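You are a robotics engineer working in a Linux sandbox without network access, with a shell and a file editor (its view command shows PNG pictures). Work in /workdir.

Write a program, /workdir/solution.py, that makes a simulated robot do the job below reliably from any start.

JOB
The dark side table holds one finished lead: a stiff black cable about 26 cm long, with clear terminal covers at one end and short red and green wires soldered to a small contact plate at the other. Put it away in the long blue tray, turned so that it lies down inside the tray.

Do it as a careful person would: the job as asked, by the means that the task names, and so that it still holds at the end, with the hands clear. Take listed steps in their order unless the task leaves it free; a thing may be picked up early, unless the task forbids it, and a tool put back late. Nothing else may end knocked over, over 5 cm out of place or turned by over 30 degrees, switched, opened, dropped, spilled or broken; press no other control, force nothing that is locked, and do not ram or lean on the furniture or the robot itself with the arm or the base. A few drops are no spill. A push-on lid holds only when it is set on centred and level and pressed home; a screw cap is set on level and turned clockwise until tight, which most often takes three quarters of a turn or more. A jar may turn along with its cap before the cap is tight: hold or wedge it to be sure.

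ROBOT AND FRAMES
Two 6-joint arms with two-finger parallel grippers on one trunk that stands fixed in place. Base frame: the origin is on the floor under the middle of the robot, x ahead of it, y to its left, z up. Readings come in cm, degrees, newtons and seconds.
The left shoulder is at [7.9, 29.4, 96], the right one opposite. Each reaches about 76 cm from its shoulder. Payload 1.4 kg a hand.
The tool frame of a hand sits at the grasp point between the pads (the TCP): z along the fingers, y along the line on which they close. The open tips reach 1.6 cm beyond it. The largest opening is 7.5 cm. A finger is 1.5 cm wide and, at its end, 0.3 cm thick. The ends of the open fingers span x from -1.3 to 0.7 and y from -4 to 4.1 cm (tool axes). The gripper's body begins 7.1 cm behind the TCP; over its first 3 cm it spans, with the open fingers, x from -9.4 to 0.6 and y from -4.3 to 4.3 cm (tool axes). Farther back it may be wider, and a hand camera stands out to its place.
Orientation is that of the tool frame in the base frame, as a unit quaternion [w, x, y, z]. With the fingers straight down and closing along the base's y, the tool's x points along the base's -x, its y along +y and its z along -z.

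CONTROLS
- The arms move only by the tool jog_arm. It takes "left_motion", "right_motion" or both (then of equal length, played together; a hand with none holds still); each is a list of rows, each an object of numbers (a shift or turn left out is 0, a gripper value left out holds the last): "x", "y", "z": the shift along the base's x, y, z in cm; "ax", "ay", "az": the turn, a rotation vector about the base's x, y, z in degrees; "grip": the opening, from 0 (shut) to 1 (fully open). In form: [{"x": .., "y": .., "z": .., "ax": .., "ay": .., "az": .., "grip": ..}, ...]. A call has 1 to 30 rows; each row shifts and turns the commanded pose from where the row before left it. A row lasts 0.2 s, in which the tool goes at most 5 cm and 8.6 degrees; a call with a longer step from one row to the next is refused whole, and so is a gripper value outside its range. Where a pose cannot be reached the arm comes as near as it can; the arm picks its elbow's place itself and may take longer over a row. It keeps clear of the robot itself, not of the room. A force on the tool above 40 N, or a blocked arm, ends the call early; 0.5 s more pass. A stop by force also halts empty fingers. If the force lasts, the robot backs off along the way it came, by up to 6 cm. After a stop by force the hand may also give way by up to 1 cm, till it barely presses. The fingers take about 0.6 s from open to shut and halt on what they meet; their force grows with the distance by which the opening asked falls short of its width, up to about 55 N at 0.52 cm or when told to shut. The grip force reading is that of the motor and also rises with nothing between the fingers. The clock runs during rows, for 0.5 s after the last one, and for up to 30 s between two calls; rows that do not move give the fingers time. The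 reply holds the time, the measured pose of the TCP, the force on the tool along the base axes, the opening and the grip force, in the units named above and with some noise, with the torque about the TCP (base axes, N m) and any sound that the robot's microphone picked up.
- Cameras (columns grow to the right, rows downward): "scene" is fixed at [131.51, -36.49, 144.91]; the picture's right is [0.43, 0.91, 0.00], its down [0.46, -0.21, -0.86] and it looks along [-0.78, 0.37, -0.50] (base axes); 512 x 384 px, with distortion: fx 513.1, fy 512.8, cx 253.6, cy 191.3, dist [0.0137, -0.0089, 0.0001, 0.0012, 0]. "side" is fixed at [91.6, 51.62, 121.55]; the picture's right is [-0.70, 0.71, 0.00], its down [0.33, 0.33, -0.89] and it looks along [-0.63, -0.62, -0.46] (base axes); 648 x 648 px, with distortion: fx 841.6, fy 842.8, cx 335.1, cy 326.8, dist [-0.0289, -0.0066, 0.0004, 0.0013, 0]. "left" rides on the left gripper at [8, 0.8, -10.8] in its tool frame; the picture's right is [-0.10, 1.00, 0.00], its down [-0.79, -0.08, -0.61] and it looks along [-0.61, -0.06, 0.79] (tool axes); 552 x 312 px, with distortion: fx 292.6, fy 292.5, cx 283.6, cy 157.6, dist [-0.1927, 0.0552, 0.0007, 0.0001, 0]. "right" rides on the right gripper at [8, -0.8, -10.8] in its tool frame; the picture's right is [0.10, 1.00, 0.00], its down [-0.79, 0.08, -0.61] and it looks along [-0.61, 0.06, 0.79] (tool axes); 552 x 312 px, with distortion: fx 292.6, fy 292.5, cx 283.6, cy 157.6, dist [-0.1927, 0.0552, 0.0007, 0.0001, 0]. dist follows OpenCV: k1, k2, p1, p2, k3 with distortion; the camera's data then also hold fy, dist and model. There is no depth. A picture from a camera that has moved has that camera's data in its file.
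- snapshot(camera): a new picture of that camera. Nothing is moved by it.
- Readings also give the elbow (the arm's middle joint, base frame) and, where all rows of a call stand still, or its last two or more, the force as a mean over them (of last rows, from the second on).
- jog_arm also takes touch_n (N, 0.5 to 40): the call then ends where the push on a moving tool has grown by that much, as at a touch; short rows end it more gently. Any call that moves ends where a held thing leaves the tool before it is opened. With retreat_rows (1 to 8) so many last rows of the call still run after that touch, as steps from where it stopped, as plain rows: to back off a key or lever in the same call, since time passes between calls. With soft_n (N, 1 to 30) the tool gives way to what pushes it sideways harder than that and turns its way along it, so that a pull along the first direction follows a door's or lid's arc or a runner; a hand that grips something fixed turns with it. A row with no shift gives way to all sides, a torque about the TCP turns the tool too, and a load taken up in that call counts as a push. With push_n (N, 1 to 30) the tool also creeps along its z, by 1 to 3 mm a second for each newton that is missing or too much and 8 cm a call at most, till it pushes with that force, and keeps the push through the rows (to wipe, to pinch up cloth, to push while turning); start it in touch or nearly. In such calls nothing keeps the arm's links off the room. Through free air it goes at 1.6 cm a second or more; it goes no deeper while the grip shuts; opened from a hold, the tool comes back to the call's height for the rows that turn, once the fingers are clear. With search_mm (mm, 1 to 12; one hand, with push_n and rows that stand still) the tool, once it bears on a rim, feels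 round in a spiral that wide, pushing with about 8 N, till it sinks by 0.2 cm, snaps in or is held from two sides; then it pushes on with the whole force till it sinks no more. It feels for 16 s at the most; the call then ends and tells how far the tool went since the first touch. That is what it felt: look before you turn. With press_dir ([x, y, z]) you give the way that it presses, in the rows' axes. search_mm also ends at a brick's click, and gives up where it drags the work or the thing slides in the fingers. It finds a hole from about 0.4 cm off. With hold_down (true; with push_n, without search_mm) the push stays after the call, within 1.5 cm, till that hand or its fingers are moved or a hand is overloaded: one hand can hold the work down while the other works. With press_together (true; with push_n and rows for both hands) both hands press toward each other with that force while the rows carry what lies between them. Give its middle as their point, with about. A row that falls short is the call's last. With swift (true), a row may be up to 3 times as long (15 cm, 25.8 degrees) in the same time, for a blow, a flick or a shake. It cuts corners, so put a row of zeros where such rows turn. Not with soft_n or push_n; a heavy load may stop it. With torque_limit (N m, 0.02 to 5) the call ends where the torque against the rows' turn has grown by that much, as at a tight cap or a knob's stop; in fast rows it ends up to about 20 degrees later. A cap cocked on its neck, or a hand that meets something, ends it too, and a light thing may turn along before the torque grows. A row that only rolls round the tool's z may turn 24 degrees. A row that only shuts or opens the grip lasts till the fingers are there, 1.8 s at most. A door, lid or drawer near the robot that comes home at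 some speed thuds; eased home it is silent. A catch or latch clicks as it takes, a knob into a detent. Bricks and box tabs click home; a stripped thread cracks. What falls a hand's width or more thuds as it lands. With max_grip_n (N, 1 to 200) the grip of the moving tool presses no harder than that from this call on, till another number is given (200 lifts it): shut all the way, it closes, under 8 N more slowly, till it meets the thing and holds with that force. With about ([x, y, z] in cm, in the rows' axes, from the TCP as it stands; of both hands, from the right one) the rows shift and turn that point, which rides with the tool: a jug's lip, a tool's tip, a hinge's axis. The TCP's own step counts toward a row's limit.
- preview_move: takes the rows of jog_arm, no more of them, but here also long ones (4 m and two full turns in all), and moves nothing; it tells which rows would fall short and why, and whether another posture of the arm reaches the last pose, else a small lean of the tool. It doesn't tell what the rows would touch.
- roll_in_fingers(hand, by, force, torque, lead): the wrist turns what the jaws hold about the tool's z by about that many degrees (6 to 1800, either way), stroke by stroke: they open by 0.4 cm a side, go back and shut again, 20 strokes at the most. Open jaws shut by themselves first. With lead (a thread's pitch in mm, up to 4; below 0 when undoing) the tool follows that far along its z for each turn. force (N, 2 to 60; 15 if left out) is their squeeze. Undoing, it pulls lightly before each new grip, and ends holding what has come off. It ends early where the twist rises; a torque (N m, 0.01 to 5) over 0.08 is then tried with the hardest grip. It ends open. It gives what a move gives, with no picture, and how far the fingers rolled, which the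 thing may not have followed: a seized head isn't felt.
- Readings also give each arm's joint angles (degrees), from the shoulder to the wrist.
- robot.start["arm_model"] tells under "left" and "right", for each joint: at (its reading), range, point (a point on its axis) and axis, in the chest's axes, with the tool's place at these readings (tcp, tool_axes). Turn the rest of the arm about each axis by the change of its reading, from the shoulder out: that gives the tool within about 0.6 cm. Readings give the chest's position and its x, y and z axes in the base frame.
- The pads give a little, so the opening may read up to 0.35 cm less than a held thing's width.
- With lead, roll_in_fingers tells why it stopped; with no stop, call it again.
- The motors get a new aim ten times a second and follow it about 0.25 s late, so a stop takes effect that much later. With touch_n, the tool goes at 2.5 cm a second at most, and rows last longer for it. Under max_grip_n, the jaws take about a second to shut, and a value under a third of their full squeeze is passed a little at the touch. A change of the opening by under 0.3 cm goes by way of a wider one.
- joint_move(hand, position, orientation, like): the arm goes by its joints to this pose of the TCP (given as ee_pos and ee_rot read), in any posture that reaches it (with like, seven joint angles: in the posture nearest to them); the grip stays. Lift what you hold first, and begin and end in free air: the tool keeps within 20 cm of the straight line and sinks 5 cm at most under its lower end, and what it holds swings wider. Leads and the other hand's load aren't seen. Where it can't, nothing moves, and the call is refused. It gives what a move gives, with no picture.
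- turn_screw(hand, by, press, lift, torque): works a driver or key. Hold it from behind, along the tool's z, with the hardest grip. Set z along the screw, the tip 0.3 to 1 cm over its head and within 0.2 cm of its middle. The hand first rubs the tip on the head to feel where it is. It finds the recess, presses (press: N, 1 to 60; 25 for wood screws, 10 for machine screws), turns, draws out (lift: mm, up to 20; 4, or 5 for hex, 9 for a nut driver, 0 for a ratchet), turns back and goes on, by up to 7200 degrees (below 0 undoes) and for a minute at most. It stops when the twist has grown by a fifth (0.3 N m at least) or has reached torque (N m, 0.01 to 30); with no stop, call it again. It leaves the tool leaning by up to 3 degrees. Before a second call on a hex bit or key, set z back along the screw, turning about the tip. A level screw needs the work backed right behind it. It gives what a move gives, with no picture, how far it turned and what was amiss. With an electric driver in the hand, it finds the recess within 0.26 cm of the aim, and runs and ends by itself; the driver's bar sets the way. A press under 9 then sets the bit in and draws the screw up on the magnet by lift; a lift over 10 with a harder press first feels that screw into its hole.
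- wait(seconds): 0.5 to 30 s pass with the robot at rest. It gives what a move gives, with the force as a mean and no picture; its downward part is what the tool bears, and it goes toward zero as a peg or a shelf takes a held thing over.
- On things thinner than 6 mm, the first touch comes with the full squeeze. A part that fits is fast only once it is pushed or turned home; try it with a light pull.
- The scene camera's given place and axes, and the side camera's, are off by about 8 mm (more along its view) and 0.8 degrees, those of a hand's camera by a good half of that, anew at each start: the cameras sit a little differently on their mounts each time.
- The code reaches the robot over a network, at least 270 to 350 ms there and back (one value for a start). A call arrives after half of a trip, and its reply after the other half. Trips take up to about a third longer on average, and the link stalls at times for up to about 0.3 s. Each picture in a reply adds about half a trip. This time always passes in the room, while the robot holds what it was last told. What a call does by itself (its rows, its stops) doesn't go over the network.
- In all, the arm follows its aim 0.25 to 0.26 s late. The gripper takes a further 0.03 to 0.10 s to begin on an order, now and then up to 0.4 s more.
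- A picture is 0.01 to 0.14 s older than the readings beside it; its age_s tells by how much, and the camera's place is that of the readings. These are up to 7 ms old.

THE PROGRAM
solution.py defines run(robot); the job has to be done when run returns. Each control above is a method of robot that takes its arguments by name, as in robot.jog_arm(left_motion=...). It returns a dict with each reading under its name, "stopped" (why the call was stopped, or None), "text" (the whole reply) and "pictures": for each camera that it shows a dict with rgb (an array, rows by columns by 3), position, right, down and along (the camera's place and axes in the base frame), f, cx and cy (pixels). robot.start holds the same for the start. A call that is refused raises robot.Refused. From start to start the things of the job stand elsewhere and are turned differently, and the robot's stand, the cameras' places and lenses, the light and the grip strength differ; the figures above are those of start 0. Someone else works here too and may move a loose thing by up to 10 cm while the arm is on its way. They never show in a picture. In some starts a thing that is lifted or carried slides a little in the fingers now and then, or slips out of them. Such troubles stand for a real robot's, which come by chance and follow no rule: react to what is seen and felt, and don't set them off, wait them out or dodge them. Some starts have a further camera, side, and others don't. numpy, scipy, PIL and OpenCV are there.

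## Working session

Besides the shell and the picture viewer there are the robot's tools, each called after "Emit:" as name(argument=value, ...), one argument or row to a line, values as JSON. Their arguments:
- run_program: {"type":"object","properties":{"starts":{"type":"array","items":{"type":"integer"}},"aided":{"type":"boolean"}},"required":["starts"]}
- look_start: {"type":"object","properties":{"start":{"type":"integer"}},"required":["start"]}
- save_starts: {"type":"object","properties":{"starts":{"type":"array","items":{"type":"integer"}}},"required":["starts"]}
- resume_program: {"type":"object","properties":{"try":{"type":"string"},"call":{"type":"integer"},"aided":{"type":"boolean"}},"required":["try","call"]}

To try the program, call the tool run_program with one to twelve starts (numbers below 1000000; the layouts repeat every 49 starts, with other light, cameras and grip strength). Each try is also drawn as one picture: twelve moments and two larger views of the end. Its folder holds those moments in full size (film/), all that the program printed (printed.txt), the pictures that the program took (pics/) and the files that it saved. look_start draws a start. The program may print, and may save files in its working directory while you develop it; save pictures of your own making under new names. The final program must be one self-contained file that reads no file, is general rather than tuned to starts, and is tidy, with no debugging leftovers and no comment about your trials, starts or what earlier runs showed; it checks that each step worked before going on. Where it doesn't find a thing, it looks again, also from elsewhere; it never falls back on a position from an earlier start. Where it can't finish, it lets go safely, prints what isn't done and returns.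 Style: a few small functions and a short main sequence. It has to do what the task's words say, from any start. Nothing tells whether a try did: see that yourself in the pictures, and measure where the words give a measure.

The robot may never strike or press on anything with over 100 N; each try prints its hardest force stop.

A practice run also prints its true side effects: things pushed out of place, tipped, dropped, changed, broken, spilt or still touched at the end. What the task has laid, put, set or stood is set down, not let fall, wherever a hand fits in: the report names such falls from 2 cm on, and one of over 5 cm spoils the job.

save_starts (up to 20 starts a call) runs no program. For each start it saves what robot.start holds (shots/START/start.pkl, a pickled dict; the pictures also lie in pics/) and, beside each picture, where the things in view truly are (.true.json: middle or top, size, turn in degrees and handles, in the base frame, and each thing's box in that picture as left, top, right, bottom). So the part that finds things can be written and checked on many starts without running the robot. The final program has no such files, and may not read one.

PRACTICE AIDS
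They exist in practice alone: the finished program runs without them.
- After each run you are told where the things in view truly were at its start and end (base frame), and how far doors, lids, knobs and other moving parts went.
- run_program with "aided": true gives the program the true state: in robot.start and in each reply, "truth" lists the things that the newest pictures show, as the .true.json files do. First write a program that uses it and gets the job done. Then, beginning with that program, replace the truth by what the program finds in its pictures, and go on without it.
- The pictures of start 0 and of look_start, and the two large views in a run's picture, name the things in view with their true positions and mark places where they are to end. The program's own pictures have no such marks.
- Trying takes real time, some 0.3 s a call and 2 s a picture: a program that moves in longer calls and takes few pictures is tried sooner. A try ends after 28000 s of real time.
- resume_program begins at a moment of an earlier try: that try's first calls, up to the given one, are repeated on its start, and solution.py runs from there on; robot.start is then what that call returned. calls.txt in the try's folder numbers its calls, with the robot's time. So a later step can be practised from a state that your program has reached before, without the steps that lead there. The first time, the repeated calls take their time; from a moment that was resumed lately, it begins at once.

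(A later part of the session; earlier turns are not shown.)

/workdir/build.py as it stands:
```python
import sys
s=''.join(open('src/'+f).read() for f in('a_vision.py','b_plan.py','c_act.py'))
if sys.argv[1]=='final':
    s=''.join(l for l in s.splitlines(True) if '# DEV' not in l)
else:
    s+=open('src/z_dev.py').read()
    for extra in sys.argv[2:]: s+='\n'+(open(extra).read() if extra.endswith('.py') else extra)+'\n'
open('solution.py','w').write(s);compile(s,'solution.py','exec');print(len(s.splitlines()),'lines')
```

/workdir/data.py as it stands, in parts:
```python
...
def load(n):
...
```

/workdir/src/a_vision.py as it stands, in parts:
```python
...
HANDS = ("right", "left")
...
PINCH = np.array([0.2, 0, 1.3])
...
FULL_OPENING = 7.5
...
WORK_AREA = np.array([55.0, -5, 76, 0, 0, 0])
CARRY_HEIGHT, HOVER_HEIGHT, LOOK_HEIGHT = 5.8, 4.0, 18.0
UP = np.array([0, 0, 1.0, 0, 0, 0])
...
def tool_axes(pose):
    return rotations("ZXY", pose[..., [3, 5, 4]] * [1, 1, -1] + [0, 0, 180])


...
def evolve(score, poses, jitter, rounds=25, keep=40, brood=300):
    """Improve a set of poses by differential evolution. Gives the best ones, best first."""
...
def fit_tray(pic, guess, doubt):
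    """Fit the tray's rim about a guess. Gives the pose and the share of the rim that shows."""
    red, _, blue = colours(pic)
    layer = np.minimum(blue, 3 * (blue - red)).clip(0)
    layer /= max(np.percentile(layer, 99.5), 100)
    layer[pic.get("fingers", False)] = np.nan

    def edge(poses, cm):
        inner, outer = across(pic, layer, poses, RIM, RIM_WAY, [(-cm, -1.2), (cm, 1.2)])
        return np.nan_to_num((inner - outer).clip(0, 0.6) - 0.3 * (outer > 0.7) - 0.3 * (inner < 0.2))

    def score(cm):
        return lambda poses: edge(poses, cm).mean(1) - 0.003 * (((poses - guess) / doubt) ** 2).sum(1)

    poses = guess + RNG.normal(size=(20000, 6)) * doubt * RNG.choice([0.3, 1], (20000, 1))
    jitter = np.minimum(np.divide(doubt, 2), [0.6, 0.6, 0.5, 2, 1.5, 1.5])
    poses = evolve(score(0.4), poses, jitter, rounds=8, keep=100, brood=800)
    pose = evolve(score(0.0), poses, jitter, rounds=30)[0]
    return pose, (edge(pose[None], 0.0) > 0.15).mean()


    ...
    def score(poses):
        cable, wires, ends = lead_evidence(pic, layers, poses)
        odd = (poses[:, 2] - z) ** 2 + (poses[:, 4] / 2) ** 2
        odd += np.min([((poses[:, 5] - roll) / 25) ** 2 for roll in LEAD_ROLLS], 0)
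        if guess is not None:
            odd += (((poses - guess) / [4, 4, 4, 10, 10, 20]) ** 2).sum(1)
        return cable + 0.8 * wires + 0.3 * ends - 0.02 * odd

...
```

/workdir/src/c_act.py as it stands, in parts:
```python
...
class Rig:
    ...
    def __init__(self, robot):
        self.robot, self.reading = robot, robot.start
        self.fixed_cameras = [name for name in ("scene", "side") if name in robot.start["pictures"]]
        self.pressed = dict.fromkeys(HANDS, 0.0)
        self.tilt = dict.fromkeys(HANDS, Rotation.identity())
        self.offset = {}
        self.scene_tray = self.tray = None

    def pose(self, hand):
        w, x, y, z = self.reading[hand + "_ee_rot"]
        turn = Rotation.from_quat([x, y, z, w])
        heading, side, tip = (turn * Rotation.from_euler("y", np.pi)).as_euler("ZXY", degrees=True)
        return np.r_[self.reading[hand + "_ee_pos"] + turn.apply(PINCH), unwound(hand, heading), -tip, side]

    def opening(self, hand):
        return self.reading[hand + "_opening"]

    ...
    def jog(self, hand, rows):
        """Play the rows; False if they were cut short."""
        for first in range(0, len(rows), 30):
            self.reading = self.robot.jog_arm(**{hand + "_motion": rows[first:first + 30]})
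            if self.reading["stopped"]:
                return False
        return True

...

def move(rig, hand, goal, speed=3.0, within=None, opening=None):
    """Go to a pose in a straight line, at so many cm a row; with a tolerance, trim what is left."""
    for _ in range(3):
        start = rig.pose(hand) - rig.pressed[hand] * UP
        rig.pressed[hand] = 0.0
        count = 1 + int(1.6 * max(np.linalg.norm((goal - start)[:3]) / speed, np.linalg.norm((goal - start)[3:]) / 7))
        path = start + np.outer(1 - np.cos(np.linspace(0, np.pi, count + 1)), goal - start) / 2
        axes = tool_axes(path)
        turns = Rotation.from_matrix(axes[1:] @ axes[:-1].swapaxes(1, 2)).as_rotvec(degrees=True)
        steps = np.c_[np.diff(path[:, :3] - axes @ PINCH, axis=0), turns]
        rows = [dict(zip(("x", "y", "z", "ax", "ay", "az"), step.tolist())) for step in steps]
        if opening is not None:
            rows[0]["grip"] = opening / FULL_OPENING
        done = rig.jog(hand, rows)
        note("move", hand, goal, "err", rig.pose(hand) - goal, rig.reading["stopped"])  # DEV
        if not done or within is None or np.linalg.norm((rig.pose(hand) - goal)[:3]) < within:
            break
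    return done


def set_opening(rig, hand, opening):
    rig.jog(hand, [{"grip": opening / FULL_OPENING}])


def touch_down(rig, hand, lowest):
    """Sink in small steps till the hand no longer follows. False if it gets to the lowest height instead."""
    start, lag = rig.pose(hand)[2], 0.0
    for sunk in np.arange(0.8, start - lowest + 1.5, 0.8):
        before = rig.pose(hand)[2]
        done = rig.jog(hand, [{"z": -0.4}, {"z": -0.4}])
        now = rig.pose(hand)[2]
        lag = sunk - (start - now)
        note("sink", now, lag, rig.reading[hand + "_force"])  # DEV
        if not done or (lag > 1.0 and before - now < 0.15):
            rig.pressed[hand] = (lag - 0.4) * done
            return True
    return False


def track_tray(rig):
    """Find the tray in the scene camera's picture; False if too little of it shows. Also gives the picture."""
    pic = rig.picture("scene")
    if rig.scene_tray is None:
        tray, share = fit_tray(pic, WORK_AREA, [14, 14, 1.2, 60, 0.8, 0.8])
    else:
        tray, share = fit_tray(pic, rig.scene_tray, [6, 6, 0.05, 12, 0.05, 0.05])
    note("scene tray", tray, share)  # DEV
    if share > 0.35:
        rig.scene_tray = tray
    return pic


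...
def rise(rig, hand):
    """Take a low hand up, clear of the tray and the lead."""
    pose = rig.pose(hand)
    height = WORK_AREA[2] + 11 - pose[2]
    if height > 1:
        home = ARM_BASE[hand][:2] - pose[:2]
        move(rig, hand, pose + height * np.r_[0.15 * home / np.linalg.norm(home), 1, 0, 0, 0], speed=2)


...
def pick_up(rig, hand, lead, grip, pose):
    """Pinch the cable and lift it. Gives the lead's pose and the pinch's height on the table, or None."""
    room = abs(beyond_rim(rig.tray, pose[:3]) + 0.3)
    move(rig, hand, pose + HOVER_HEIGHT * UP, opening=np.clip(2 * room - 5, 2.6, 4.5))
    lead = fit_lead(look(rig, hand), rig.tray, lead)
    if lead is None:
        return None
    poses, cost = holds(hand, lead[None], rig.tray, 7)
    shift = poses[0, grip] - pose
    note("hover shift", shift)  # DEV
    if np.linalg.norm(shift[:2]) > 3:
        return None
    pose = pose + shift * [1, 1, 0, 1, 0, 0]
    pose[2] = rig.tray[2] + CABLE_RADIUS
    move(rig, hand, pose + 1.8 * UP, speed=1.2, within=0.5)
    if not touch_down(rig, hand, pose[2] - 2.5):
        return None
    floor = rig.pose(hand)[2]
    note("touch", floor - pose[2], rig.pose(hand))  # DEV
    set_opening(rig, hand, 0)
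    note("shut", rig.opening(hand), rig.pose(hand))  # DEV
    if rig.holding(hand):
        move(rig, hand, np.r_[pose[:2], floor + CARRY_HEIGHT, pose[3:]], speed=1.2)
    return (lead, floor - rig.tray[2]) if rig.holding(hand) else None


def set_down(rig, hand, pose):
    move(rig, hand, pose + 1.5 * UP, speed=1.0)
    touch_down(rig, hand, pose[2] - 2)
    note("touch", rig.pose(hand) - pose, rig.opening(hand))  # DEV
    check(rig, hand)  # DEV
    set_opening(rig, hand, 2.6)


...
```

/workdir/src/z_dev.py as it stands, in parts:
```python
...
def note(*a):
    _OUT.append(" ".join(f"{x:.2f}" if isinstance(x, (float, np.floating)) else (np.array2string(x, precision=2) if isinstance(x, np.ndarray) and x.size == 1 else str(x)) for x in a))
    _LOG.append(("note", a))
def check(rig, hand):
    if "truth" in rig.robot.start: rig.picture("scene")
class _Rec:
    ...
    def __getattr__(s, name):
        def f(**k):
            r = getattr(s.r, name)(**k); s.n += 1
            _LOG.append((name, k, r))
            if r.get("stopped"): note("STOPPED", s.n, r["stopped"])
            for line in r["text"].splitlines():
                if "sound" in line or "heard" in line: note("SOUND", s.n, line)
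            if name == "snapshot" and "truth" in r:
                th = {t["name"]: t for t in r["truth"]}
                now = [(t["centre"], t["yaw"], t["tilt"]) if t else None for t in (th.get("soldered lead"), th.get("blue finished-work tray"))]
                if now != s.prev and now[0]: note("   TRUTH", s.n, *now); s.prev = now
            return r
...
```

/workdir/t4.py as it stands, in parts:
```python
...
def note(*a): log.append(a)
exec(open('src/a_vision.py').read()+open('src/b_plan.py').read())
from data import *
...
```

View /workdir/runs/005_start1/film.png

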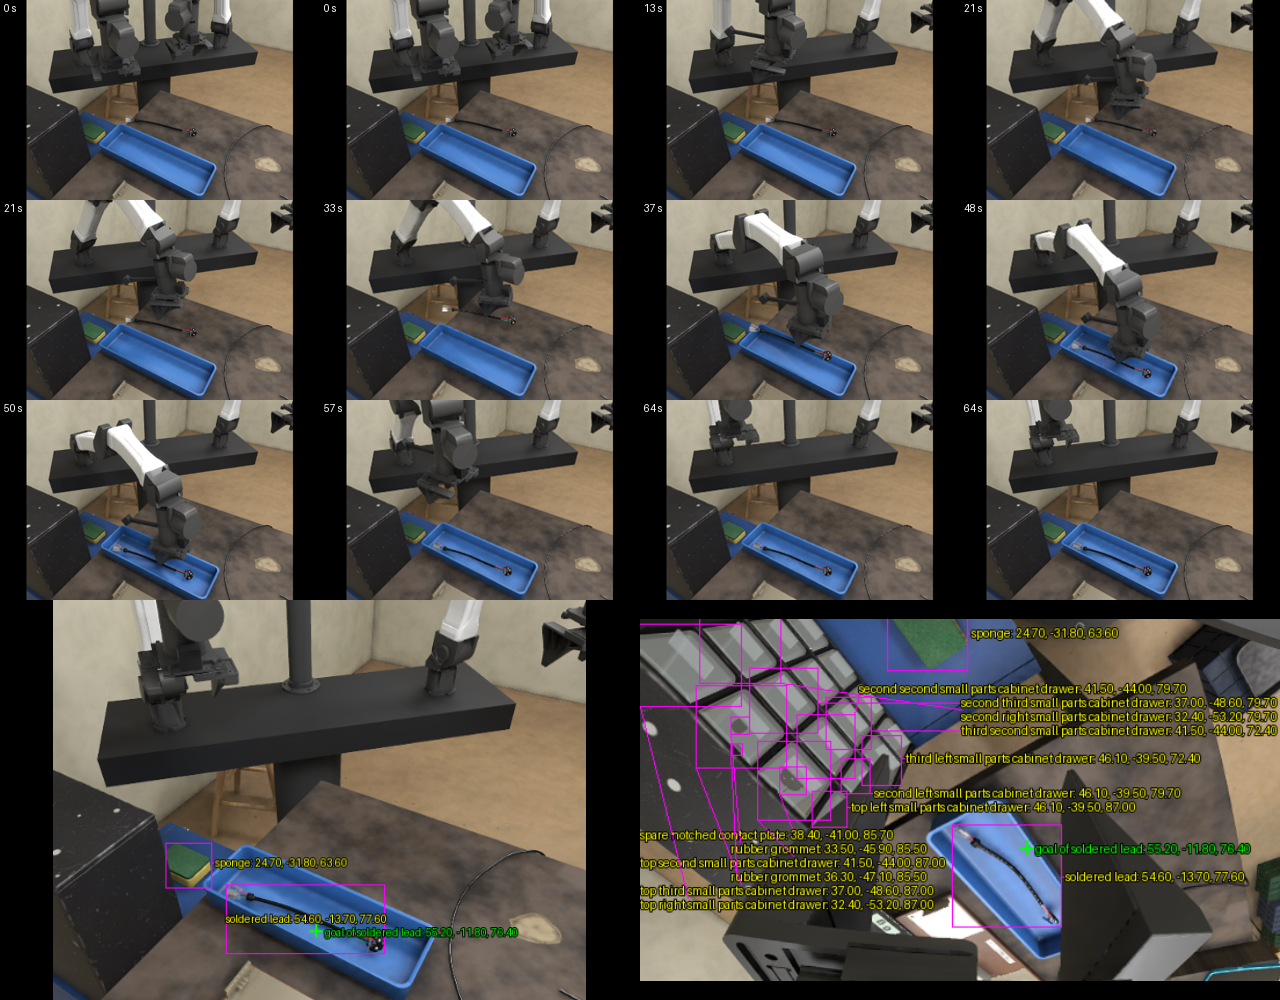

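```bash
cd /workdir && cat runs/005_start3/notes.txt | cut -c1-200; cat runs/005_start3/printed.txt; cat data.py mont.py draw.py
```

```text
   TRUTH 1 ([54.1, 14.6, 77.2], 125.0, 55) ([61.0, -8.2, 78.0], 42.0, 0)
scene tray [61.3 -8.1 76.9 41.9 -0.3 -0.4] 1.00
lead fit [ 52.5  13.2  75.7 128.5   0.    0.1] [0.85] [0.72]
plan direct inf right [ -6.   1. -10.] [ 56.6   8.7  76.  137.3 -10.    0. ] [ 55.2 -13.3  77.   50.7 -10.    0. ]
plan detour 12.79 left [ 1. -1.  5.] [ 52.   14.   75.7 -55.4   5.    0. ] [50.9  7.7 76.3 38.   5.  -5. ]
move right [ 26. -24. 100.   0.   0.   0.] err [ 0.4  0.3 -0.1  0.1  0.2 -0. ] None
move left [ 45.7  23.1  93.7 -55.4   0.    0. ] err [-0.   0.1  0.4  0.5  0.3  0.3] None
   TRUTH 5 ([54.1, 14.6, 77.2], 125.0, 55) None
scene tray [61.3 -8.1 76.9 41.7 -0.3 -0.4] 1.00
hand tray [60.8 -8.3 75.7 41.5 -0.7 -0.1] 0.20
look left [61.3 -8.1 76.  41.7  0.   0. ] [0. 0. 0.]
lead fit [ 53.3  13.9  75.9 129.7  -0.2  -2.2] [0.92] [0.97]
plan direct inf right [ -6.   1. -10.] [ 57.5   9.6  76.2 138.4  -9.8   0. ] [ 55.2 -13.3  77.   50.3 -10.    0. ]
plan detour 11.64 left [ 0. -1. 15.] [ 53.3  13.9  76.  -52.9  14.8   0. ] [53.   4.2 76.3 19.1 15.  -5. ]
move left [ 53.3  13.9  80.  -52.9  14.8   0. ] err [ 0.4  0.1  0.3 -0.7  0.2  0.6] None
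   TRUTH 8 ([54.1, 14.6, 77.2], 125.0, 55) ([61.0, -8.2, 78.0], 42.0, 0)
scene tray [61.3 -8.  76.9 41.8 -0.3 -0.4] 1.00
hand tray [ 60.7 -10.4  75.6  42.   -0.7  -0.2] 0.23
look left [61.3 -8.  76.  41.8  0.   0. ] [0. 0. 0.]
lead fit [ 53.4  12.7  75.9 130.6  -0.6  -4. ] [0.85] [0.27]
hover shift [ 0.1 -1.2 -0.1  0.9 -0.4  0. ]
move left [ 53.4  12.7  78.1 -52.   14.8   0. ] err [ 0.  -0.1  0.1  0.2  0.4 -0. ] None
sink 77.33 -0.06 [1.0, -0.5, 1.9]
sink 76.70 0.11 [-4.6, 2.1, 1.8]
sink 76.61 0.82 [-5.1, 1.8, 5.3]
sink 76.57 1.58 [-1.3, 0.6, 8.0]
touch 0.27 [ 53.4  12.6  76.6 -51.7  15.   -0.1]
shut 0.45 [ 54.   12.7  76.6 -51.6  15.9   1. ]
move left [ 53.4  12.7  82.4 -52.   14.8   0. ] err [-1.2  0.1 -2.2 -0.  -2.4 -2. ] None
move left [53.   4.2 82.4 19.1 15.  -5. ] err [ 0.3 -0.3  1.5 -0.5  0.8 -0.2] None
move left [53.   4.2 78.1 19.1 15.  -5. ] err [ 0.1 -0.1  0.1 -0.1  0.5  0. ] None
sink 77.61 0.22 [0.6, 0.4, 1.8]
sink 77.00 0.41 [-3.5, 2.9, 2.9]
sink 76.82 1.03 [-9.3, 4.5, 3.8]
sink 76.71 1.72 [-2.6, 1.2, 6.3]
touch [ 0.5 -0.3  0.1  0.2  1.1 -0.3] 0.45
   TRUTH 23 ([52.1, 5.5, 77.3], -165.0, 53) ([61.0, -8.2, 78.0], 42.0, 0)
move left [52.2  4.6 87.  19.2 16.2 -5.6] err [-0.7  0.5 -2.4  0.2 -2.   2.1] None
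move left [ 28.  42. 100.   0.   0.   0.] err [ 0.1 -0.4  0.8  0.5  0.3 -1.4] None
   TRUTH 27 ([52.0, 5.6, 77.2], -166.0, 55) None
scene tray [61.3 -8.1 76.9 41.8 -0.3 -0.4] 1.00
lead fit [ 52.    4.   76.4 198.7  -0.1  -6.2] [0.9] [0.78]
plan direct 5.30 right [ 3. -1. 24.] [49.1  3.3 76.5 13.3 23.9  0. ] [ 59.3 -10.3  76.8  36.4  24.   -5. ]
move right [37.9  0.7 94.4 13.3 10.   0. ] err [-0.1 -0.2  0.4 -0.3 -0.   0.5] None
   TRUTH 30 ([52.0, 5.6, 77.2], -166.0, 55) ([61.0, -8.2, 78.0], 42.0, 0)
scene tray [61.3 -8.1 76.9 41.9 -0.3 -0.4] 1.00
hand tray [60.6 -9.4 75.  40.7  2.4  1. ] 0.72
look right [61.4 -9.1 75.9 40.7  0.   0. ] [ 0.8 -2.4  0. ]
lead fit [ 53.    3.8  76.1 198.1  -0.5  -8. ] [0.86] [0.95]
plan direct 3.71 right [ 2. -1. 24.] [51.   3.3 76.1 13.2 23.5  0. ] [ 59.7 -11.   76.6  35.7  24.   -5. ]
move right [51.   3.3 80.1 13.2 23.5  0. ] err [-0.6  0.2  0.2  0.1 -0.4 -0.4] None
scene tray [61.3 -8.1 76.9 41.8 -0.3 -0.4] 1.00
hand tray [ 62.4 -10.   75.3  39.3   0.   -0.5] 0.33
look right [ 62.4 -10.   75.1  39.3   0.    0. ] [ 1.2 -2.1 -0. ]
lead fit [ 53.6   4.   75.9 198.2   0.1  -6.8] [0.94] [0.27]
hover shift [ 0.7  0.2 -0.2  0.1  0.6  0. ]
move right [51.7  3.5 77.2 13.2 23.5  0. ] err [ 0.3  0.1  0.  -0.   0.4 -0.2] None
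sink 76.68 0.26 [-1.0, -0.1, 1.3]
sink 76.20 0.57 [-5.6, -2.2, 3.7]
sink 76.19 1.36 [2.0, 2.0, 5.0]
touch 0.77 [52.4  3.8 76.2 13.4 24.7  0. ]
shut 0.44 [52.4  4.2 76.2 13.6 25.   0.8]
move right [51.7  3.5 82.  13.2 23.5  0. ] err [-0.7 -0.8 -2.2  0.1 -2.5 -1.3] None
move right [ 60.7 -11.9  82.   34.3  24.   -5. ] err [ 0.4  0.1  1.7 -0.9  1.7  0.1] None
   TRUTH 42 ([60.4, -10.1, 84.8], -149.0, 55) ([61.0, -8.2, 78.0], 42.0, 0)
scene tray [61.3 -8.  76.9 41.4 -0.3 -0.5] 0.90
hand tray [62.  -7.9 75.9 40.5 -1.   0.3] 0.40
look right [61.9 -8.  75.8 40.5  0.   0. ] [ 0.3 -1.5 -0. ]
move right [ 60.3  -9.9  82.7  35.5  24.  -10. ] err [ 0.1 -0.1  0.2  0.1  0.2  0.3] None
   TRUTH 45 ([59.7, -8.5, 83.7], -148.0, 60) ([61.0, -8.2, 78.0], 42.0, 0)
scene tray [63.4 -6.1 76.9 42.  -0.3 -0.5] 0.83
hand tray [64.2 -5.9 75.7 41.1  0.1 -0.2] 0.40
look right [64.1 -5.8 75.8 41.1  0.   0. ] [ 0.6 -1.5 -0. ]
move right [ 61.8  -8.4  82.6  36.1  24.  -20. ] err [-0.3 -0.2 -0.1  0.  -0.4  0.5] None
   TRUTH 48 ([60.7, -7.1, 83.3], -149.0, 69) ([61.0, -8.2, 78.0], 42.0, 0)
scene tray [61.3 -8.  77.  41.7 -0.3 -0.5] 0.83
hand tray [62.4 -7.5 75.7 40.9  0.1  0.3] 0.38
look right [62.4 -7.5 75.7 40.9  0.   0. ] [ 0.4 -1.7 -0. ]
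move right [ 60.8  -9.4  78.7  35.9  24.  -15. ] err [-0.1  0.2 -1.1  0.5 -0.6 -0.8] None
sink 77.49 0.70 [2.4, 1.5, 0.2]
sink 77.27 1.29 [0.7, 0.4, 1.2]
sink 77.03 1.84 [0.4, 0.2, 1.7]
sink 76.74 2.35 [-8.4, -4.3, 2.6]
touch [ 1.   0.6 -0.4 -0.6  2.4 -1.2] 0.44
   TRUTH 55 ([61.0, -7.0, 77.7], -148.0, 66) ([61.8, -7.7, 78.0], 41.0, 0)
move right [ 60.5  -9.4  87.   35.1  26.6 -16.6] err [-1.3 -0.6 -3.1  1.4 -4.   0.8] None
move right [ 49.9 -18.3  93.7  40.9  10.    0. ] err [ 0.4  0.3  0.5 -0.5  0.4  0.1] None
   TRUTH 59 ([60.7, -7.4, 77.6], -147.0, 55) ([61.2, -7.8, 78.0], 41.0, 0)
scene tray [61.6 -7.7 77.  40.8 -0.3 -0.5] 1.00
hand tray [61.7 -7.9 75.7 39.8  0.1  0.5] 0.85
look right [61.9 -8.  75.7 39.8  0.   0. ] [ 0.1 -2.1  0. ]
lead fit [ 61.9  -8.7  76.4 216.2   0.3   0.2] [0.99] [0.89]
move right [ 26. -24. 100.   0.   0.   0.] err [ 0.  -0.1  0.6  0.3  0.8 -0. ] None
The lead lies in the tray.
import pickle,json,glob,os,numpy as np
def load(n):
    s=pickle.load(open(f'/workdir/shots/{n}/start.pkl','rb'))
    th={}
    for f in glob.glob(f'/workdir/shots/{n}/pics/*.true.json'):
        for t in json.load(open(f))['things']: th[t['name']]=t
    l=th.get('soldered lead');t=th.get('blue finished-work tray')
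    if t is None and 'done tray' in th:
        d=th['done tray'];t=dict(centre=[d['top'][0],d['top'][1],78.0],yaw=d['yaw'])
    return s,l,t,th
import sys,cv2,numpy as np
def mont(ims,cols,out,w=None):
    h=max(i.shape[0] for i in ims);W=max(i.shape[1] for i in ims)
    rows=(len(ims)+cols-1)//cols
    M=np.zeros((rows*h,cols*W,3),np.uint8)
    for k,i in enumerate(ims):
        M[k//cols*h:k//cols*h+i.shape[0],k%cols*W:k%cols*W+i.shape[1]]=i
    if w: M=cv2.resize(M,(w,int(M.shape[0]*w/M.shape[1])),interpolation=cv2.INTER_AREA)
    cv2.imwrite(out,M)
def lab(i,t):
    i=i.copy();cv2.putText(i,str(t),(4,18),0,0.6,(0,255,255),2);return i
if __name__=='__main__':
    cam=sys.argv[1];a,b=int(sys.argv[2]),int(sys.argv[3])
    mont([lab(cv2.imread(f'shots/{n}/pics/000_{cam}.png'),n) for n in range(a,b)],4,'m.png',2048)
import cv2,numpy as np
from mont import *
def draw(g,pic,T=None,L=None,tag=''):
    im=np.ascontiguousarray(pic['rgb'][...,::-1]).copy()
    def dots(P,col):
        u,v,_=g['project'](pic,P)
        for a,b in zip(u,v):
            if abs(a)<5000 and abs(b)<5000: cv2.circle(im,(int(round(a)),int(round(b))),1,col,-1)
    if T is not None: dots(g['placed'](g['rim_points']()[0] if 'rim_points' in g else g['RIM'],T),(0,255,255))
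    if L is not None:
        dots(g['placed'](g['lead_points'](g['CABLE_X'][::2]),L),(0,255,0));dots(g['placed'](g['lead_points'](g['WIRE_X'][[0,2,6]]),L),(255,0,255))
    return lab(im,tag)
```

```bash
cd /workdir && cat > cmd.py <<'EOF'
import pickle,sys,numpy as np
from scipy.spatial.transform import Rotation as R
np.set_printoptions(precision=1,suppress=True,linewidth=200)
run=sys.argv[1];n=run.split('start')[1]
L=pickle.load(open(f'runs/{run}/log.pkl','rb'))
s=pickle.load(open(f'shots/{n}/start.pkl','rb'))
q=lambda w:R.from_quat([w[1],w[2],w[3],w[0]])
C={h:[np.array(s[h+'_ee_pos'],float),q(s[h+'_ee_rot'])] for h in('left','right')}
for e in L:
    if e[0]!='jog_arm':continue
    for h in C:
        rows=e[1].get(h+'_motion')
        if not rows:continue
        d=np.zeros(3)
        for r in rows:
            st=np.array([r.get(k,0) for k in 'xyz']);d+=st;C[h][0]=C[h][0]+st
            C[h][1]=R.from_rotvec([r.get(k,0) for k in('ax','ay','az')],degrees=True)*C[h][1]
        print(h[0],len(rows),'t',e[2]['t'],'move',d,'meas-cmd',np.array(e[2][h+'_ee_pos'])-C[h][0],(q(e[2][h+'_ee_rot'])*C[h][1].inv()).as_rotvec(degrees=True),'F',e[2][h+'_force'])
EOF
python3 cmd.py 005_start3; python3 - <<'EOF'
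import pickle,numpy as np
np.set_printoptions(precision=1,suppress=True,linewidth=200)
for cam in('scene','side'):
    P=np.array([np.r_[(p:=pickle.load(open(f'/workdir/shots/{n}/start.pkl','rb'))['pictures'][cam])['position'],100*np.array(p['along']),p['f'],p['rgb'].shape[:2]] for n in range(60)])
    print(cam,P.min(0),P.max(0))
EOF
```

```text
r 8 t 11.4 move [ -5.4 -13.5   3.2] meas-cmd [ 0.4  0.3 -0.1] [ 0.  -0.2  0.1] F [2.6, 1.9, 1.7]
l 17 t 15.7 move [ 20.2 -24.1  -0.6] meas-cmd [-0.   0.1  0.4] [-0.1 -0.4  0.5] F [-9.4, 2.5, -3.2]
l 10 t 29.4 move [  7.4  -8.9 -14.1] meas-cmd [0.4 0.2 0.7] [ 0.1 -0.9 -0.1] F [6.7, -1.4, 1.1]
l 4 t 34.4 move [-0.3 -1.3 -2.2] meas-cmd [0.4 0.1 0.8] [-0.3 -1.1  0.1] F [1.1, 0.2, 1.4]
l 2 t 35.7 move [ 0.   0.  -0.8] meas-cmd [0.3 0.1 0.7] [-0.2 -1.   0.1] F [1.0, -0.5, 1.9]
l 2 t 37.0 move [ 0.   0.  -0.8] meas-cmd [0.3 0.1 0.9] [-0.2 -0.9  0.1] F [-4.6, 2.1, 1.8]
l 2 t 38.3 move [ 0.   0.  -0.8] meas-cmd [0.3 0.1 1.6] [-0.2 -0.9  0.1] F [-5.1, 1.8, 5.3]
l 2 t 39.6 move [ 0.   0.  -0.8] meas-cmd [0.3 0.1 2.4] [-0.2 -0.9  0.2] F [-1.3, 0.6, 8.0]
l 1 t 41.1 move [0. 0. 0.] meas-cmd [0.9 0.2 2.4] [-0.1 -2.4  0.3] F [-2.9, 1.6, 6.2]
l 10 t 44.0 move [-0.5  0.   7. ] meas-cmd [-0.2  0.3 -1. ] [0.5 0.7 0.2] F [-0.5, -0.4, -1.7]
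l 17 t 48.3 move [ 0.6 -8.7  2.2] meas-cmd [0.1 0.  0.5] [-0.4 -0.1 -0.3] F [-11.8, 7.9, -1.3]
l 10 t 51.2 move [-0.3  0.3 -5.8] meas-cmd [ 0.2 -0.1  0.6] [-0.2 -0.6 -0.4] F [-0.1, 0.3, 1.0]
l 2 t 52.4 move [ 0.   0.  -0.8] meas-cmd [ 0.3 -0.2  0.8] [-0.4 -1.  -0.3] F [0.6, 0.4, 1.8]
l 2 t 53.7 move [ 0.   0.  -0.8] meas-cmd [ 0.2 -0.2  1. ] [-0.3 -0.7 -0.2] F [-3.5, 2.9, 2.9]
l 2 t 55.0 move [ 0.   0.  -0.8] meas-cmd [ 0.4 -0.2  1.6] [-0.4 -1.2 -0.2] F [-9.3, 4.5, 3.8]
l 2 t 56.2 move [ 0.   0.  -0.8] meas-cmd [ 0.5 -0.2  2.3] [-0.4 -1.3 -0. ] F [-2.6, 1.2, 6.3]
l 1 t 58.5 move [0. 0. 0.] meas-cmd [ 0.6 -0.3  2.6] [-0.6 -1.5 -0.1] F [-3.6, 2.1, 0.2]
l 10 t 61.4 move [-1.3  0.7 11.3] meas-cmd [-0.1  0.1 -1.2] [ 0.7  1.1 -0. ] F [0.4, -0.1, -1.9]
l 25 t 67.2 move [-23.1  36.9  15.4] meas-cmd [-0.  -0.3 -0.3] [-0.4  0.4  0.2] F [-0.1, -1.1, -3.1]
r 15 t 75.2 move [11.5 24.5 -5.5] meas-cmd [ 0.1 -0.1  0.3] [ 0.5  0.  -0.2] F [-8.0, -7.9, -4.5]
r 11 t 83.3 move [ 12.9   2.8 -14.8] meas-cmd [-0.4  0.1  0.5] [0.1 0.3 0.1] F [-4.1, -2.8, 0.9]
r 5 t 88.8 move [ 1.2  0.  -3.1] meas-cmd [-0.2  0.2  0.5] [-0.1 -0.1  0. ] F [-7.1, -5.2, 1.2]
r 2 t 90.1 move [ 0.   0.  -0.8] meas-cmd [0.2 0.3 0.8] [ 0.2 -0.7  0.1] F [-1.0, -0.1, 1.3]
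r 2 t 91.4 move [ 0.   0.  -0.8] meas-cmd [0.2 0.4 1.1] [ 0.3 -0.8  0.2] F [-5.6, -2.2, 3.7]
r 2 t 92.7 move [ 0.   0.  -0.8] meas-cmd [0.2 0.4 1.9] [ 0.3 -0.8  0.2] F [2.0, 2.0, 5.0]
r 1 t 94.2 move [0. 0. 0.] meas-cmd [0.3 0.8 1.9] [ 1.1 -0.9  0.4] F [2.3, 2.6, 4.6]
r 10 t 97.1 move [-0.7 -0.7  6.8] meas-cmd [-0.4  0.  -1.3] [-0.7  1.2  0.4] F [0.0, -0.8, -2.4]
r 15 t 101.3 move [  9.6 -14.6   2.2] meas-cmd [-0.1  0.1  0.4] [-0.1 -0.5 -0.4] F [-14.5, -4.2, -1.6]
r 2 t 105.9 move [-0.8  1.9 -1. ] meas-cmd [0.  0.1 0.6] [ 0.3 -0.5 -0.3] F [-13.5, -5.0, -0.8]
r 3 t 111.0 move [ 1.3  1.7 -0.3] meas-cmd [-0.2 -0.1  0.5] [ 0.5  0.1 -0.3] F [-6.2, -3.3, 1.2]
r 7 t 116.5 move [-0.7 -0.9 -3.9] meas-cmd [-0.3  0.1 -0.6] [-0.5  0.1  0. ] F [-0.8, 1.8, -0.5]
r 2 t 117.8 move [ 0.   0.  -0.8] meas-cmd [-0.1  0.1  0.1] [-0.3 -0.2 -0.2] F [2.4, 1.5, 0.2]
r 2 t 119.0 move [ 0.   0.  -0.8] meas-cmd [0.  0.2 0.7] [ 0.  -0.9 -0. ] F [0.7, 0.4, 1.2]
r 2 t 120.4 move [ 0.   0.  -0.8] meas-cmd [0.4 0.3 1.2] [ 0.5 -1.7 -0.1] F [0.4, 0.2, 1.7]
r 2 t 121.7 move [ 0.   0.  -0.8] meas-cmd [0.8 0.5 1.7] [ 0.9 -2.5 -0.2] F [-8.4, -4.3, 2.6]
r 1 t 123.6 move [0. 0. 0.] meas-cmd [0.9 0.4 1.8] [ 0.7 -2.8 -0.3] F [-5.4, -1.5, 3.6]
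r 9 t 126.3 move [-1.4 -0.5 10.2] meas-cmd [-0.3 -0.2 -1.3] [-0.9  0.8 -0. ] F [-2.0, -0.6, -2.5]
r 9 t 128.9 move [-8.9 -8.3  9.9] meas-cmd [ 0.1  0.1 -0.7] [-0.6  0.5 -0.1] F [7.6, 3.1, 1.3]
r 14 t 137.2 move [-24.1  -6.    5.8] meas-cmd [ 0.1  0.1 -0.1] [-0.2 -0.1  0.3] F [2.4, 0.5, 1.2]
scene [ 19.8 -48.5 129.3 -86.  -71.2 -83.1 401.6 384.  512. ] [142.6  81.1 183.8  22.3  54.8 -49.3 513.1 384.  512. ]
side [  1.7 -69.2 103.5 -95.  -84.3 -48.4 562.8 648.  648. ] [146.9  95.1 135.5  44.2  88.2 -16.3 859.6 648.  648. ]
```

```bash
cd /workdir && python3 - <<'EOF'
import pickle
L=pickle.load(open('runs/005_start3/log.pkl','rb'))
for e in L:
    if e[0]=='jog_arm': print(e[2].keys());print(e[2]['text']);break
for e in L:
    if e[0]=='snapshot': print(e[2].keys());print(e[2]['text'][:600]);print({k:v for k,v in list(e[2]['pictures'].values())[0].items() if k!='rgb'});break
EOF
head -c 1500 runs/005_start3/calls.txt; cat shots/0/pics/000_scene.true.json | head -c 1200
```

```text
dict_keys(['stopped', 'text', 't', 'left_ee_pos', 'left_ee_rot', 'left_force', 'left_torque', 'left_opening', 'left_grasp_force', 'left_joint angles', 'left_elbow', 'right_ee_pos', 'right_ee_rot', 'right_force', 'right_torque', 'right_opening', 'right_grasp_force', 'right_joint angles', 'right_elbow', "right joints allow a turn about the tool's z of", 'chest position', 'chest axes', 'truth', 'pictures'])
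t: 11.4
left_ee_pos: [25.63, 47.04, 95.65]
left_ee_rot: [-0.002, -0.001, 1.0, 0.005]
left_force: [0.6, 0.6, -0.3]
left_torque: [0.0, 0.0, -0.04]
left_opening: 7.49
left_grasp_force: 0.1
left_joint angles: [-35.0, 5.0, 0.0, 104.7, 70.1, 90.6, -34.9]
left_elbow: [9.8, 32.38, 122.44]
right_ee_pos: [26.61, -23.71, 101.16]
right_ee_rot: [0.002, -0.001, 1.0, 0.0]
right_force: [2.6, 1.9, 1.7]
right_torque: [-0.01, -0.05, -0.03]
right_opening: 7.47
right_grasp_force: 0.1
right_joint angles: [14.1, -2.9, 0.0, 100.2, 82.5, 90.0, 14.0]
right_elbow: [6.45, -29.75, 122.31]
right joints allow a turn about the tool's z of: [110.0, -140.0]
chest position: [-0.01, -0.01, 96.01]
chest axes: [[1.0, 0.0, 0.0], [0.0, 1.0, 0.0], [0.0, 0.0, 1.0]]
dict_keys(['stopped', 'text', 'taken', 'truth', 'pictures'])
taken
{'position': array([117.76,  70.13, 160.  ]), 'right': array([-0.5736,  0.8191,  0.    ]), 'down': array([ 0.4986,  0.3492, -0.7934]), 'along': array([-0.6499, -0.4551, -0.6087]), 'f': 513.1, 'cx': 253.6, 'cy': 191.3, 'fy': 512.8, 'dist': array([ 0.0137, -0.0089,  0.0001,  0.0012,  0.    ]), 'model': 'radial', 'age_s': 0.032}
1 0.3 s snapshot
2 1.9 s snapshot
3 11.4 s jog_arm
4 15.7 s jog_arm
5 16.1 s snapshot
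6 17.4 s snapshot
7 29.4 s jog_arm
8 29.8 s snapshot
9 31.2 s snapshot
10 34.4 s jog_arm
11 35.7 s jog_arm
12 37.0 s jog_arm
13 38.3 s jog_arm
14 39.6 s jog_arm
15 41.1 s jog_arm
16 44.0 s jog_arm
17 48.3 s jog_arm
18 51.2 s jog_arm
19 52.4 s jog_arm
20 53.7 s jog_arm
21 55.0 s jog_arm
22 56.2 s jog_arm
23 56.6 s snapshot
24 58.5 s jog_arm
25 61.4 s jog_arm
26 67.2 s jog_arm
27 67.6 s snapshot
28 69.2 s snapshot
29 75.2 s jog_arm
30 75.7 s snapshot
31 77.2 s snapshot
32 83.3 s jog_arm
33 83.7 s snapshot
34 85.2 s snapshot
35 88.8 s jog_arm
36 90.1 s jog_arm
37 91.4 s jog_arm
38 92.7 s jog_arm
39 94.2 s jog_arm
40 97.1 s jog_arm
41 101.3 s jog_arm
42 101.8 s snapshot
43 103.3 s snapshot
44 105.9 s jog_arm
45 106.4 s snapshot
46 107.9 s snapshot
47 111.0 s jog_arm
48 111.4 s snapshot
49 112.8 s snapshot
50 116.5 s jog_arm
51 117.8 s jog_arm
52 119.0 s jog_arm
53 120.4 s jog_arm
54 121.7 s jog_arm
55 122.2 s snapshot
56 123.6 s jog_arm
57 126.3 s jog_arm
58 128.9 s jog_arm
59 129.4 s snapshot
60 130.9 s snapshot
61 137.2 s jog_arm
{"time_s": 0.0, "things": [{"name": "soldered lead", "centre": [51.3, 9.5, 77.2], "size": [25.3, 2.8, 4.1], "yaw": -135.0, "tilt": 55, "foot_top_z": [73.8, 80.6], "box": [227, 229, 339, 254]}, {"name": "done tray", "top": [58.8, -4.0, 76.4], "size": [32.4, 9.9], "yaw": -131.0}, {"name": "spare notched contact plate", "centre": [45.5, -33.9, 85.7], "size": [2.7, 2.8, 1.4], "yaw": -135.0, "tilt": 0, "foot_top_z": [85.1, 86.4]}, {"name": "rubber grommet", "centre": [40.5, -38.9, 85.5], "size": [1.3, 1.3, 0.9], "yaw": -135.0, "tilt": 0, "foot_top_z": [85.1, 86.0]}, {"name": "top left small parts cabinet drawer", "centre": [53.2, -32.4, 87.0], "handles": [[47.3, -26.5, 88.3]], "moves": "slides", "axis": [-0.71, 0.71, 0.0], "now": 0.0, "shut_open": [0.0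, 12.5]}, {"name": "top second small parts cabinet drawer", "centre": [48.6, -37.0, 87.0], "handles": [[42.7, -31.1, 88.3]], "moves": "slides", "axis": [-0.71, 0.71, 0.0], "now": 0.0, "shut_open": [0.0, 12.5]}, {"name": "spare notched contact plate", "centre": [48.4, -36.7, 85.7], "size": [2.7, 2.8, 1.4], "yaw": -110.0, "tilt": 0, "foot_top_z": [85.1, 86.4]}, {"name": "rubber grommet", "centre": [43.4, -40.0, 85.5], "size": [1.3, 1.3, 0.9]
```

```bash
cd /workdir && cp -r src src_v1 && python3 - <<'EOF'
s=open('src/c_act.py').read()
s=s.replace("""        self.pressed = dict.fromkeys(HANDS, 0.0)
""","""        self.aim = {hand: self.pose(hand) for hand in HANDS}
""")
a=s.index("def move(");b=s.index("def set_opening")
s=s[:a]+'''def move(rig, hand, goal, speed=3.0, opening=None):
    """Take the hand's aim to a pose in a straight line, at so many cm a row. False if it is held up."""
    way = goal - rig.aim[hand]
    count = 1 + int(1.6 * max(np.linalg.norm(way[:3]) / speed, np.linalg.norm(way[3:]) / 7))
    path = rig.aim[hand] + np.outer(1 - np.cos(np.linspace(0, np.pi, count + 1)), way) / 2
    axes = tool_axes(path)
    turns = Rotation.from_matrix(axes[1:] @ axes[:-1].swapaxes(1, 2)).as_rotvec(degrees=True)
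    steps = np.c_[np.diff(path[:, :3] - axes @ PINCH, axis=0), turns]
    rows = [dict(zip(("x", "y", "z", "ax", "ay", "az"), step.tolist())) for step in steps]
    if opening is not None:
        rows[0]["grip"] = opening / FULL_OPENING
    done = rig.jog(hand, rows) and np.linalg.norm((rig.pose(hand) - goal)[:3]) < 4
    rig.aim[hand] = goal if done else rig.pose(hand)
    note("move", hand, goal, "err", rig.pose(hand) - goal, rig.reading["stopped"], rig.opening(hand))  # DEV
    return done


def settle(rig, hand, goal, speed, axes=(1, 1, 1, 0, 0, 0)):
    """Move to a pose, and make up for it if the soft joints leave the hand short of it."""
    done = move(rig, hand, goal, speed)
    miss = (goal - rig.pose(hand)) * axes
    return done and (np.linalg.norm(miss) < 0.5 or move(rig, hand, goal + miss, speed))


'''+s[b:]
a=s.index("def touch_down(");b=s.index("def track_tray")
s=s[:a]+'''def touch_down(rig, hand, lowest):
    """Sink in small steps till the hand no longer follows. False if it gets to the lowest height instead."""
    while rig.pose(hand)[2] > lowest:
        before = rig.pose(hand)[2]
        done = move(rig, hand, rig.aim[hand] - 0.6 * UP)
        now = rig.pose(hand)[2]
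        if not done or now - rig.aim[hand][2] > 1.2 + 4 * max(before - now - 0.2, 0):
            return True
    return False


'''+s[b:]
s=s.replace("""    move(rig, hand, pose + 1.8 * UP, speed=1.2, within=0.5)
""","""    settle(rig, hand, pose + 1.5 * UP, 1.2, axes=(1, 1, 0, 0, 0, 0))
""")
s=s.replace("""        move(rig, hand, np.r_[pose[:2], floor + CARRY_HEIGHT, pose[3:]], speed=1.2)
""","""        move(rig, hand, np.r_[pose[:2], floor + CARRY_HEIGHT + 0.8, pose[3:]], speed=1.2)
        check(rig, hand)  # DEV
""")
s=s.replace("""    move(rig, hand, pose + 1.5 * UP, speed=1.0)
    touch_down(rig, hand, pose[2] - 2)
""","""    move(rig, hand, pose + 0.6 * UP, speed=1.0)
    touch_down(rig, hand, pose[2] - 1.2)
""")
s=s.replace("""    pose = rig.pose(hand)
    height = WORK_AREA[2] + 11 - pose[2]""","""    pose = rig.aim[hand]
    height = WORK_AREA[2] + 12 - pose[2]""")
open('src/c_act.py','w').write(s)
s=open('src/a_vision.py').read()
s=s.replace('''    pose = evolve(score(0.0), poses, jitter, rounds=30)[0]
''','''    pose = evolve(score(0.0), np.r_[poses, [guess]], jitter, rounds=30)[0]
''')
open('src/a_vision.py','w').write(s)
s=open('src/z_dev.py').read()
s=s.replace('''if now != s.prev and now[0]: note("   TRUTH", s.n, *now); s.prev = now''','''if now != s.prev and (now[0] or now[1]): note("   TRUTH", s.n, *now); s.prev = now''')
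open('src/z_dev.py','w').write(s)
EOF
python3 build.py dev
```

```text
623 lines
```

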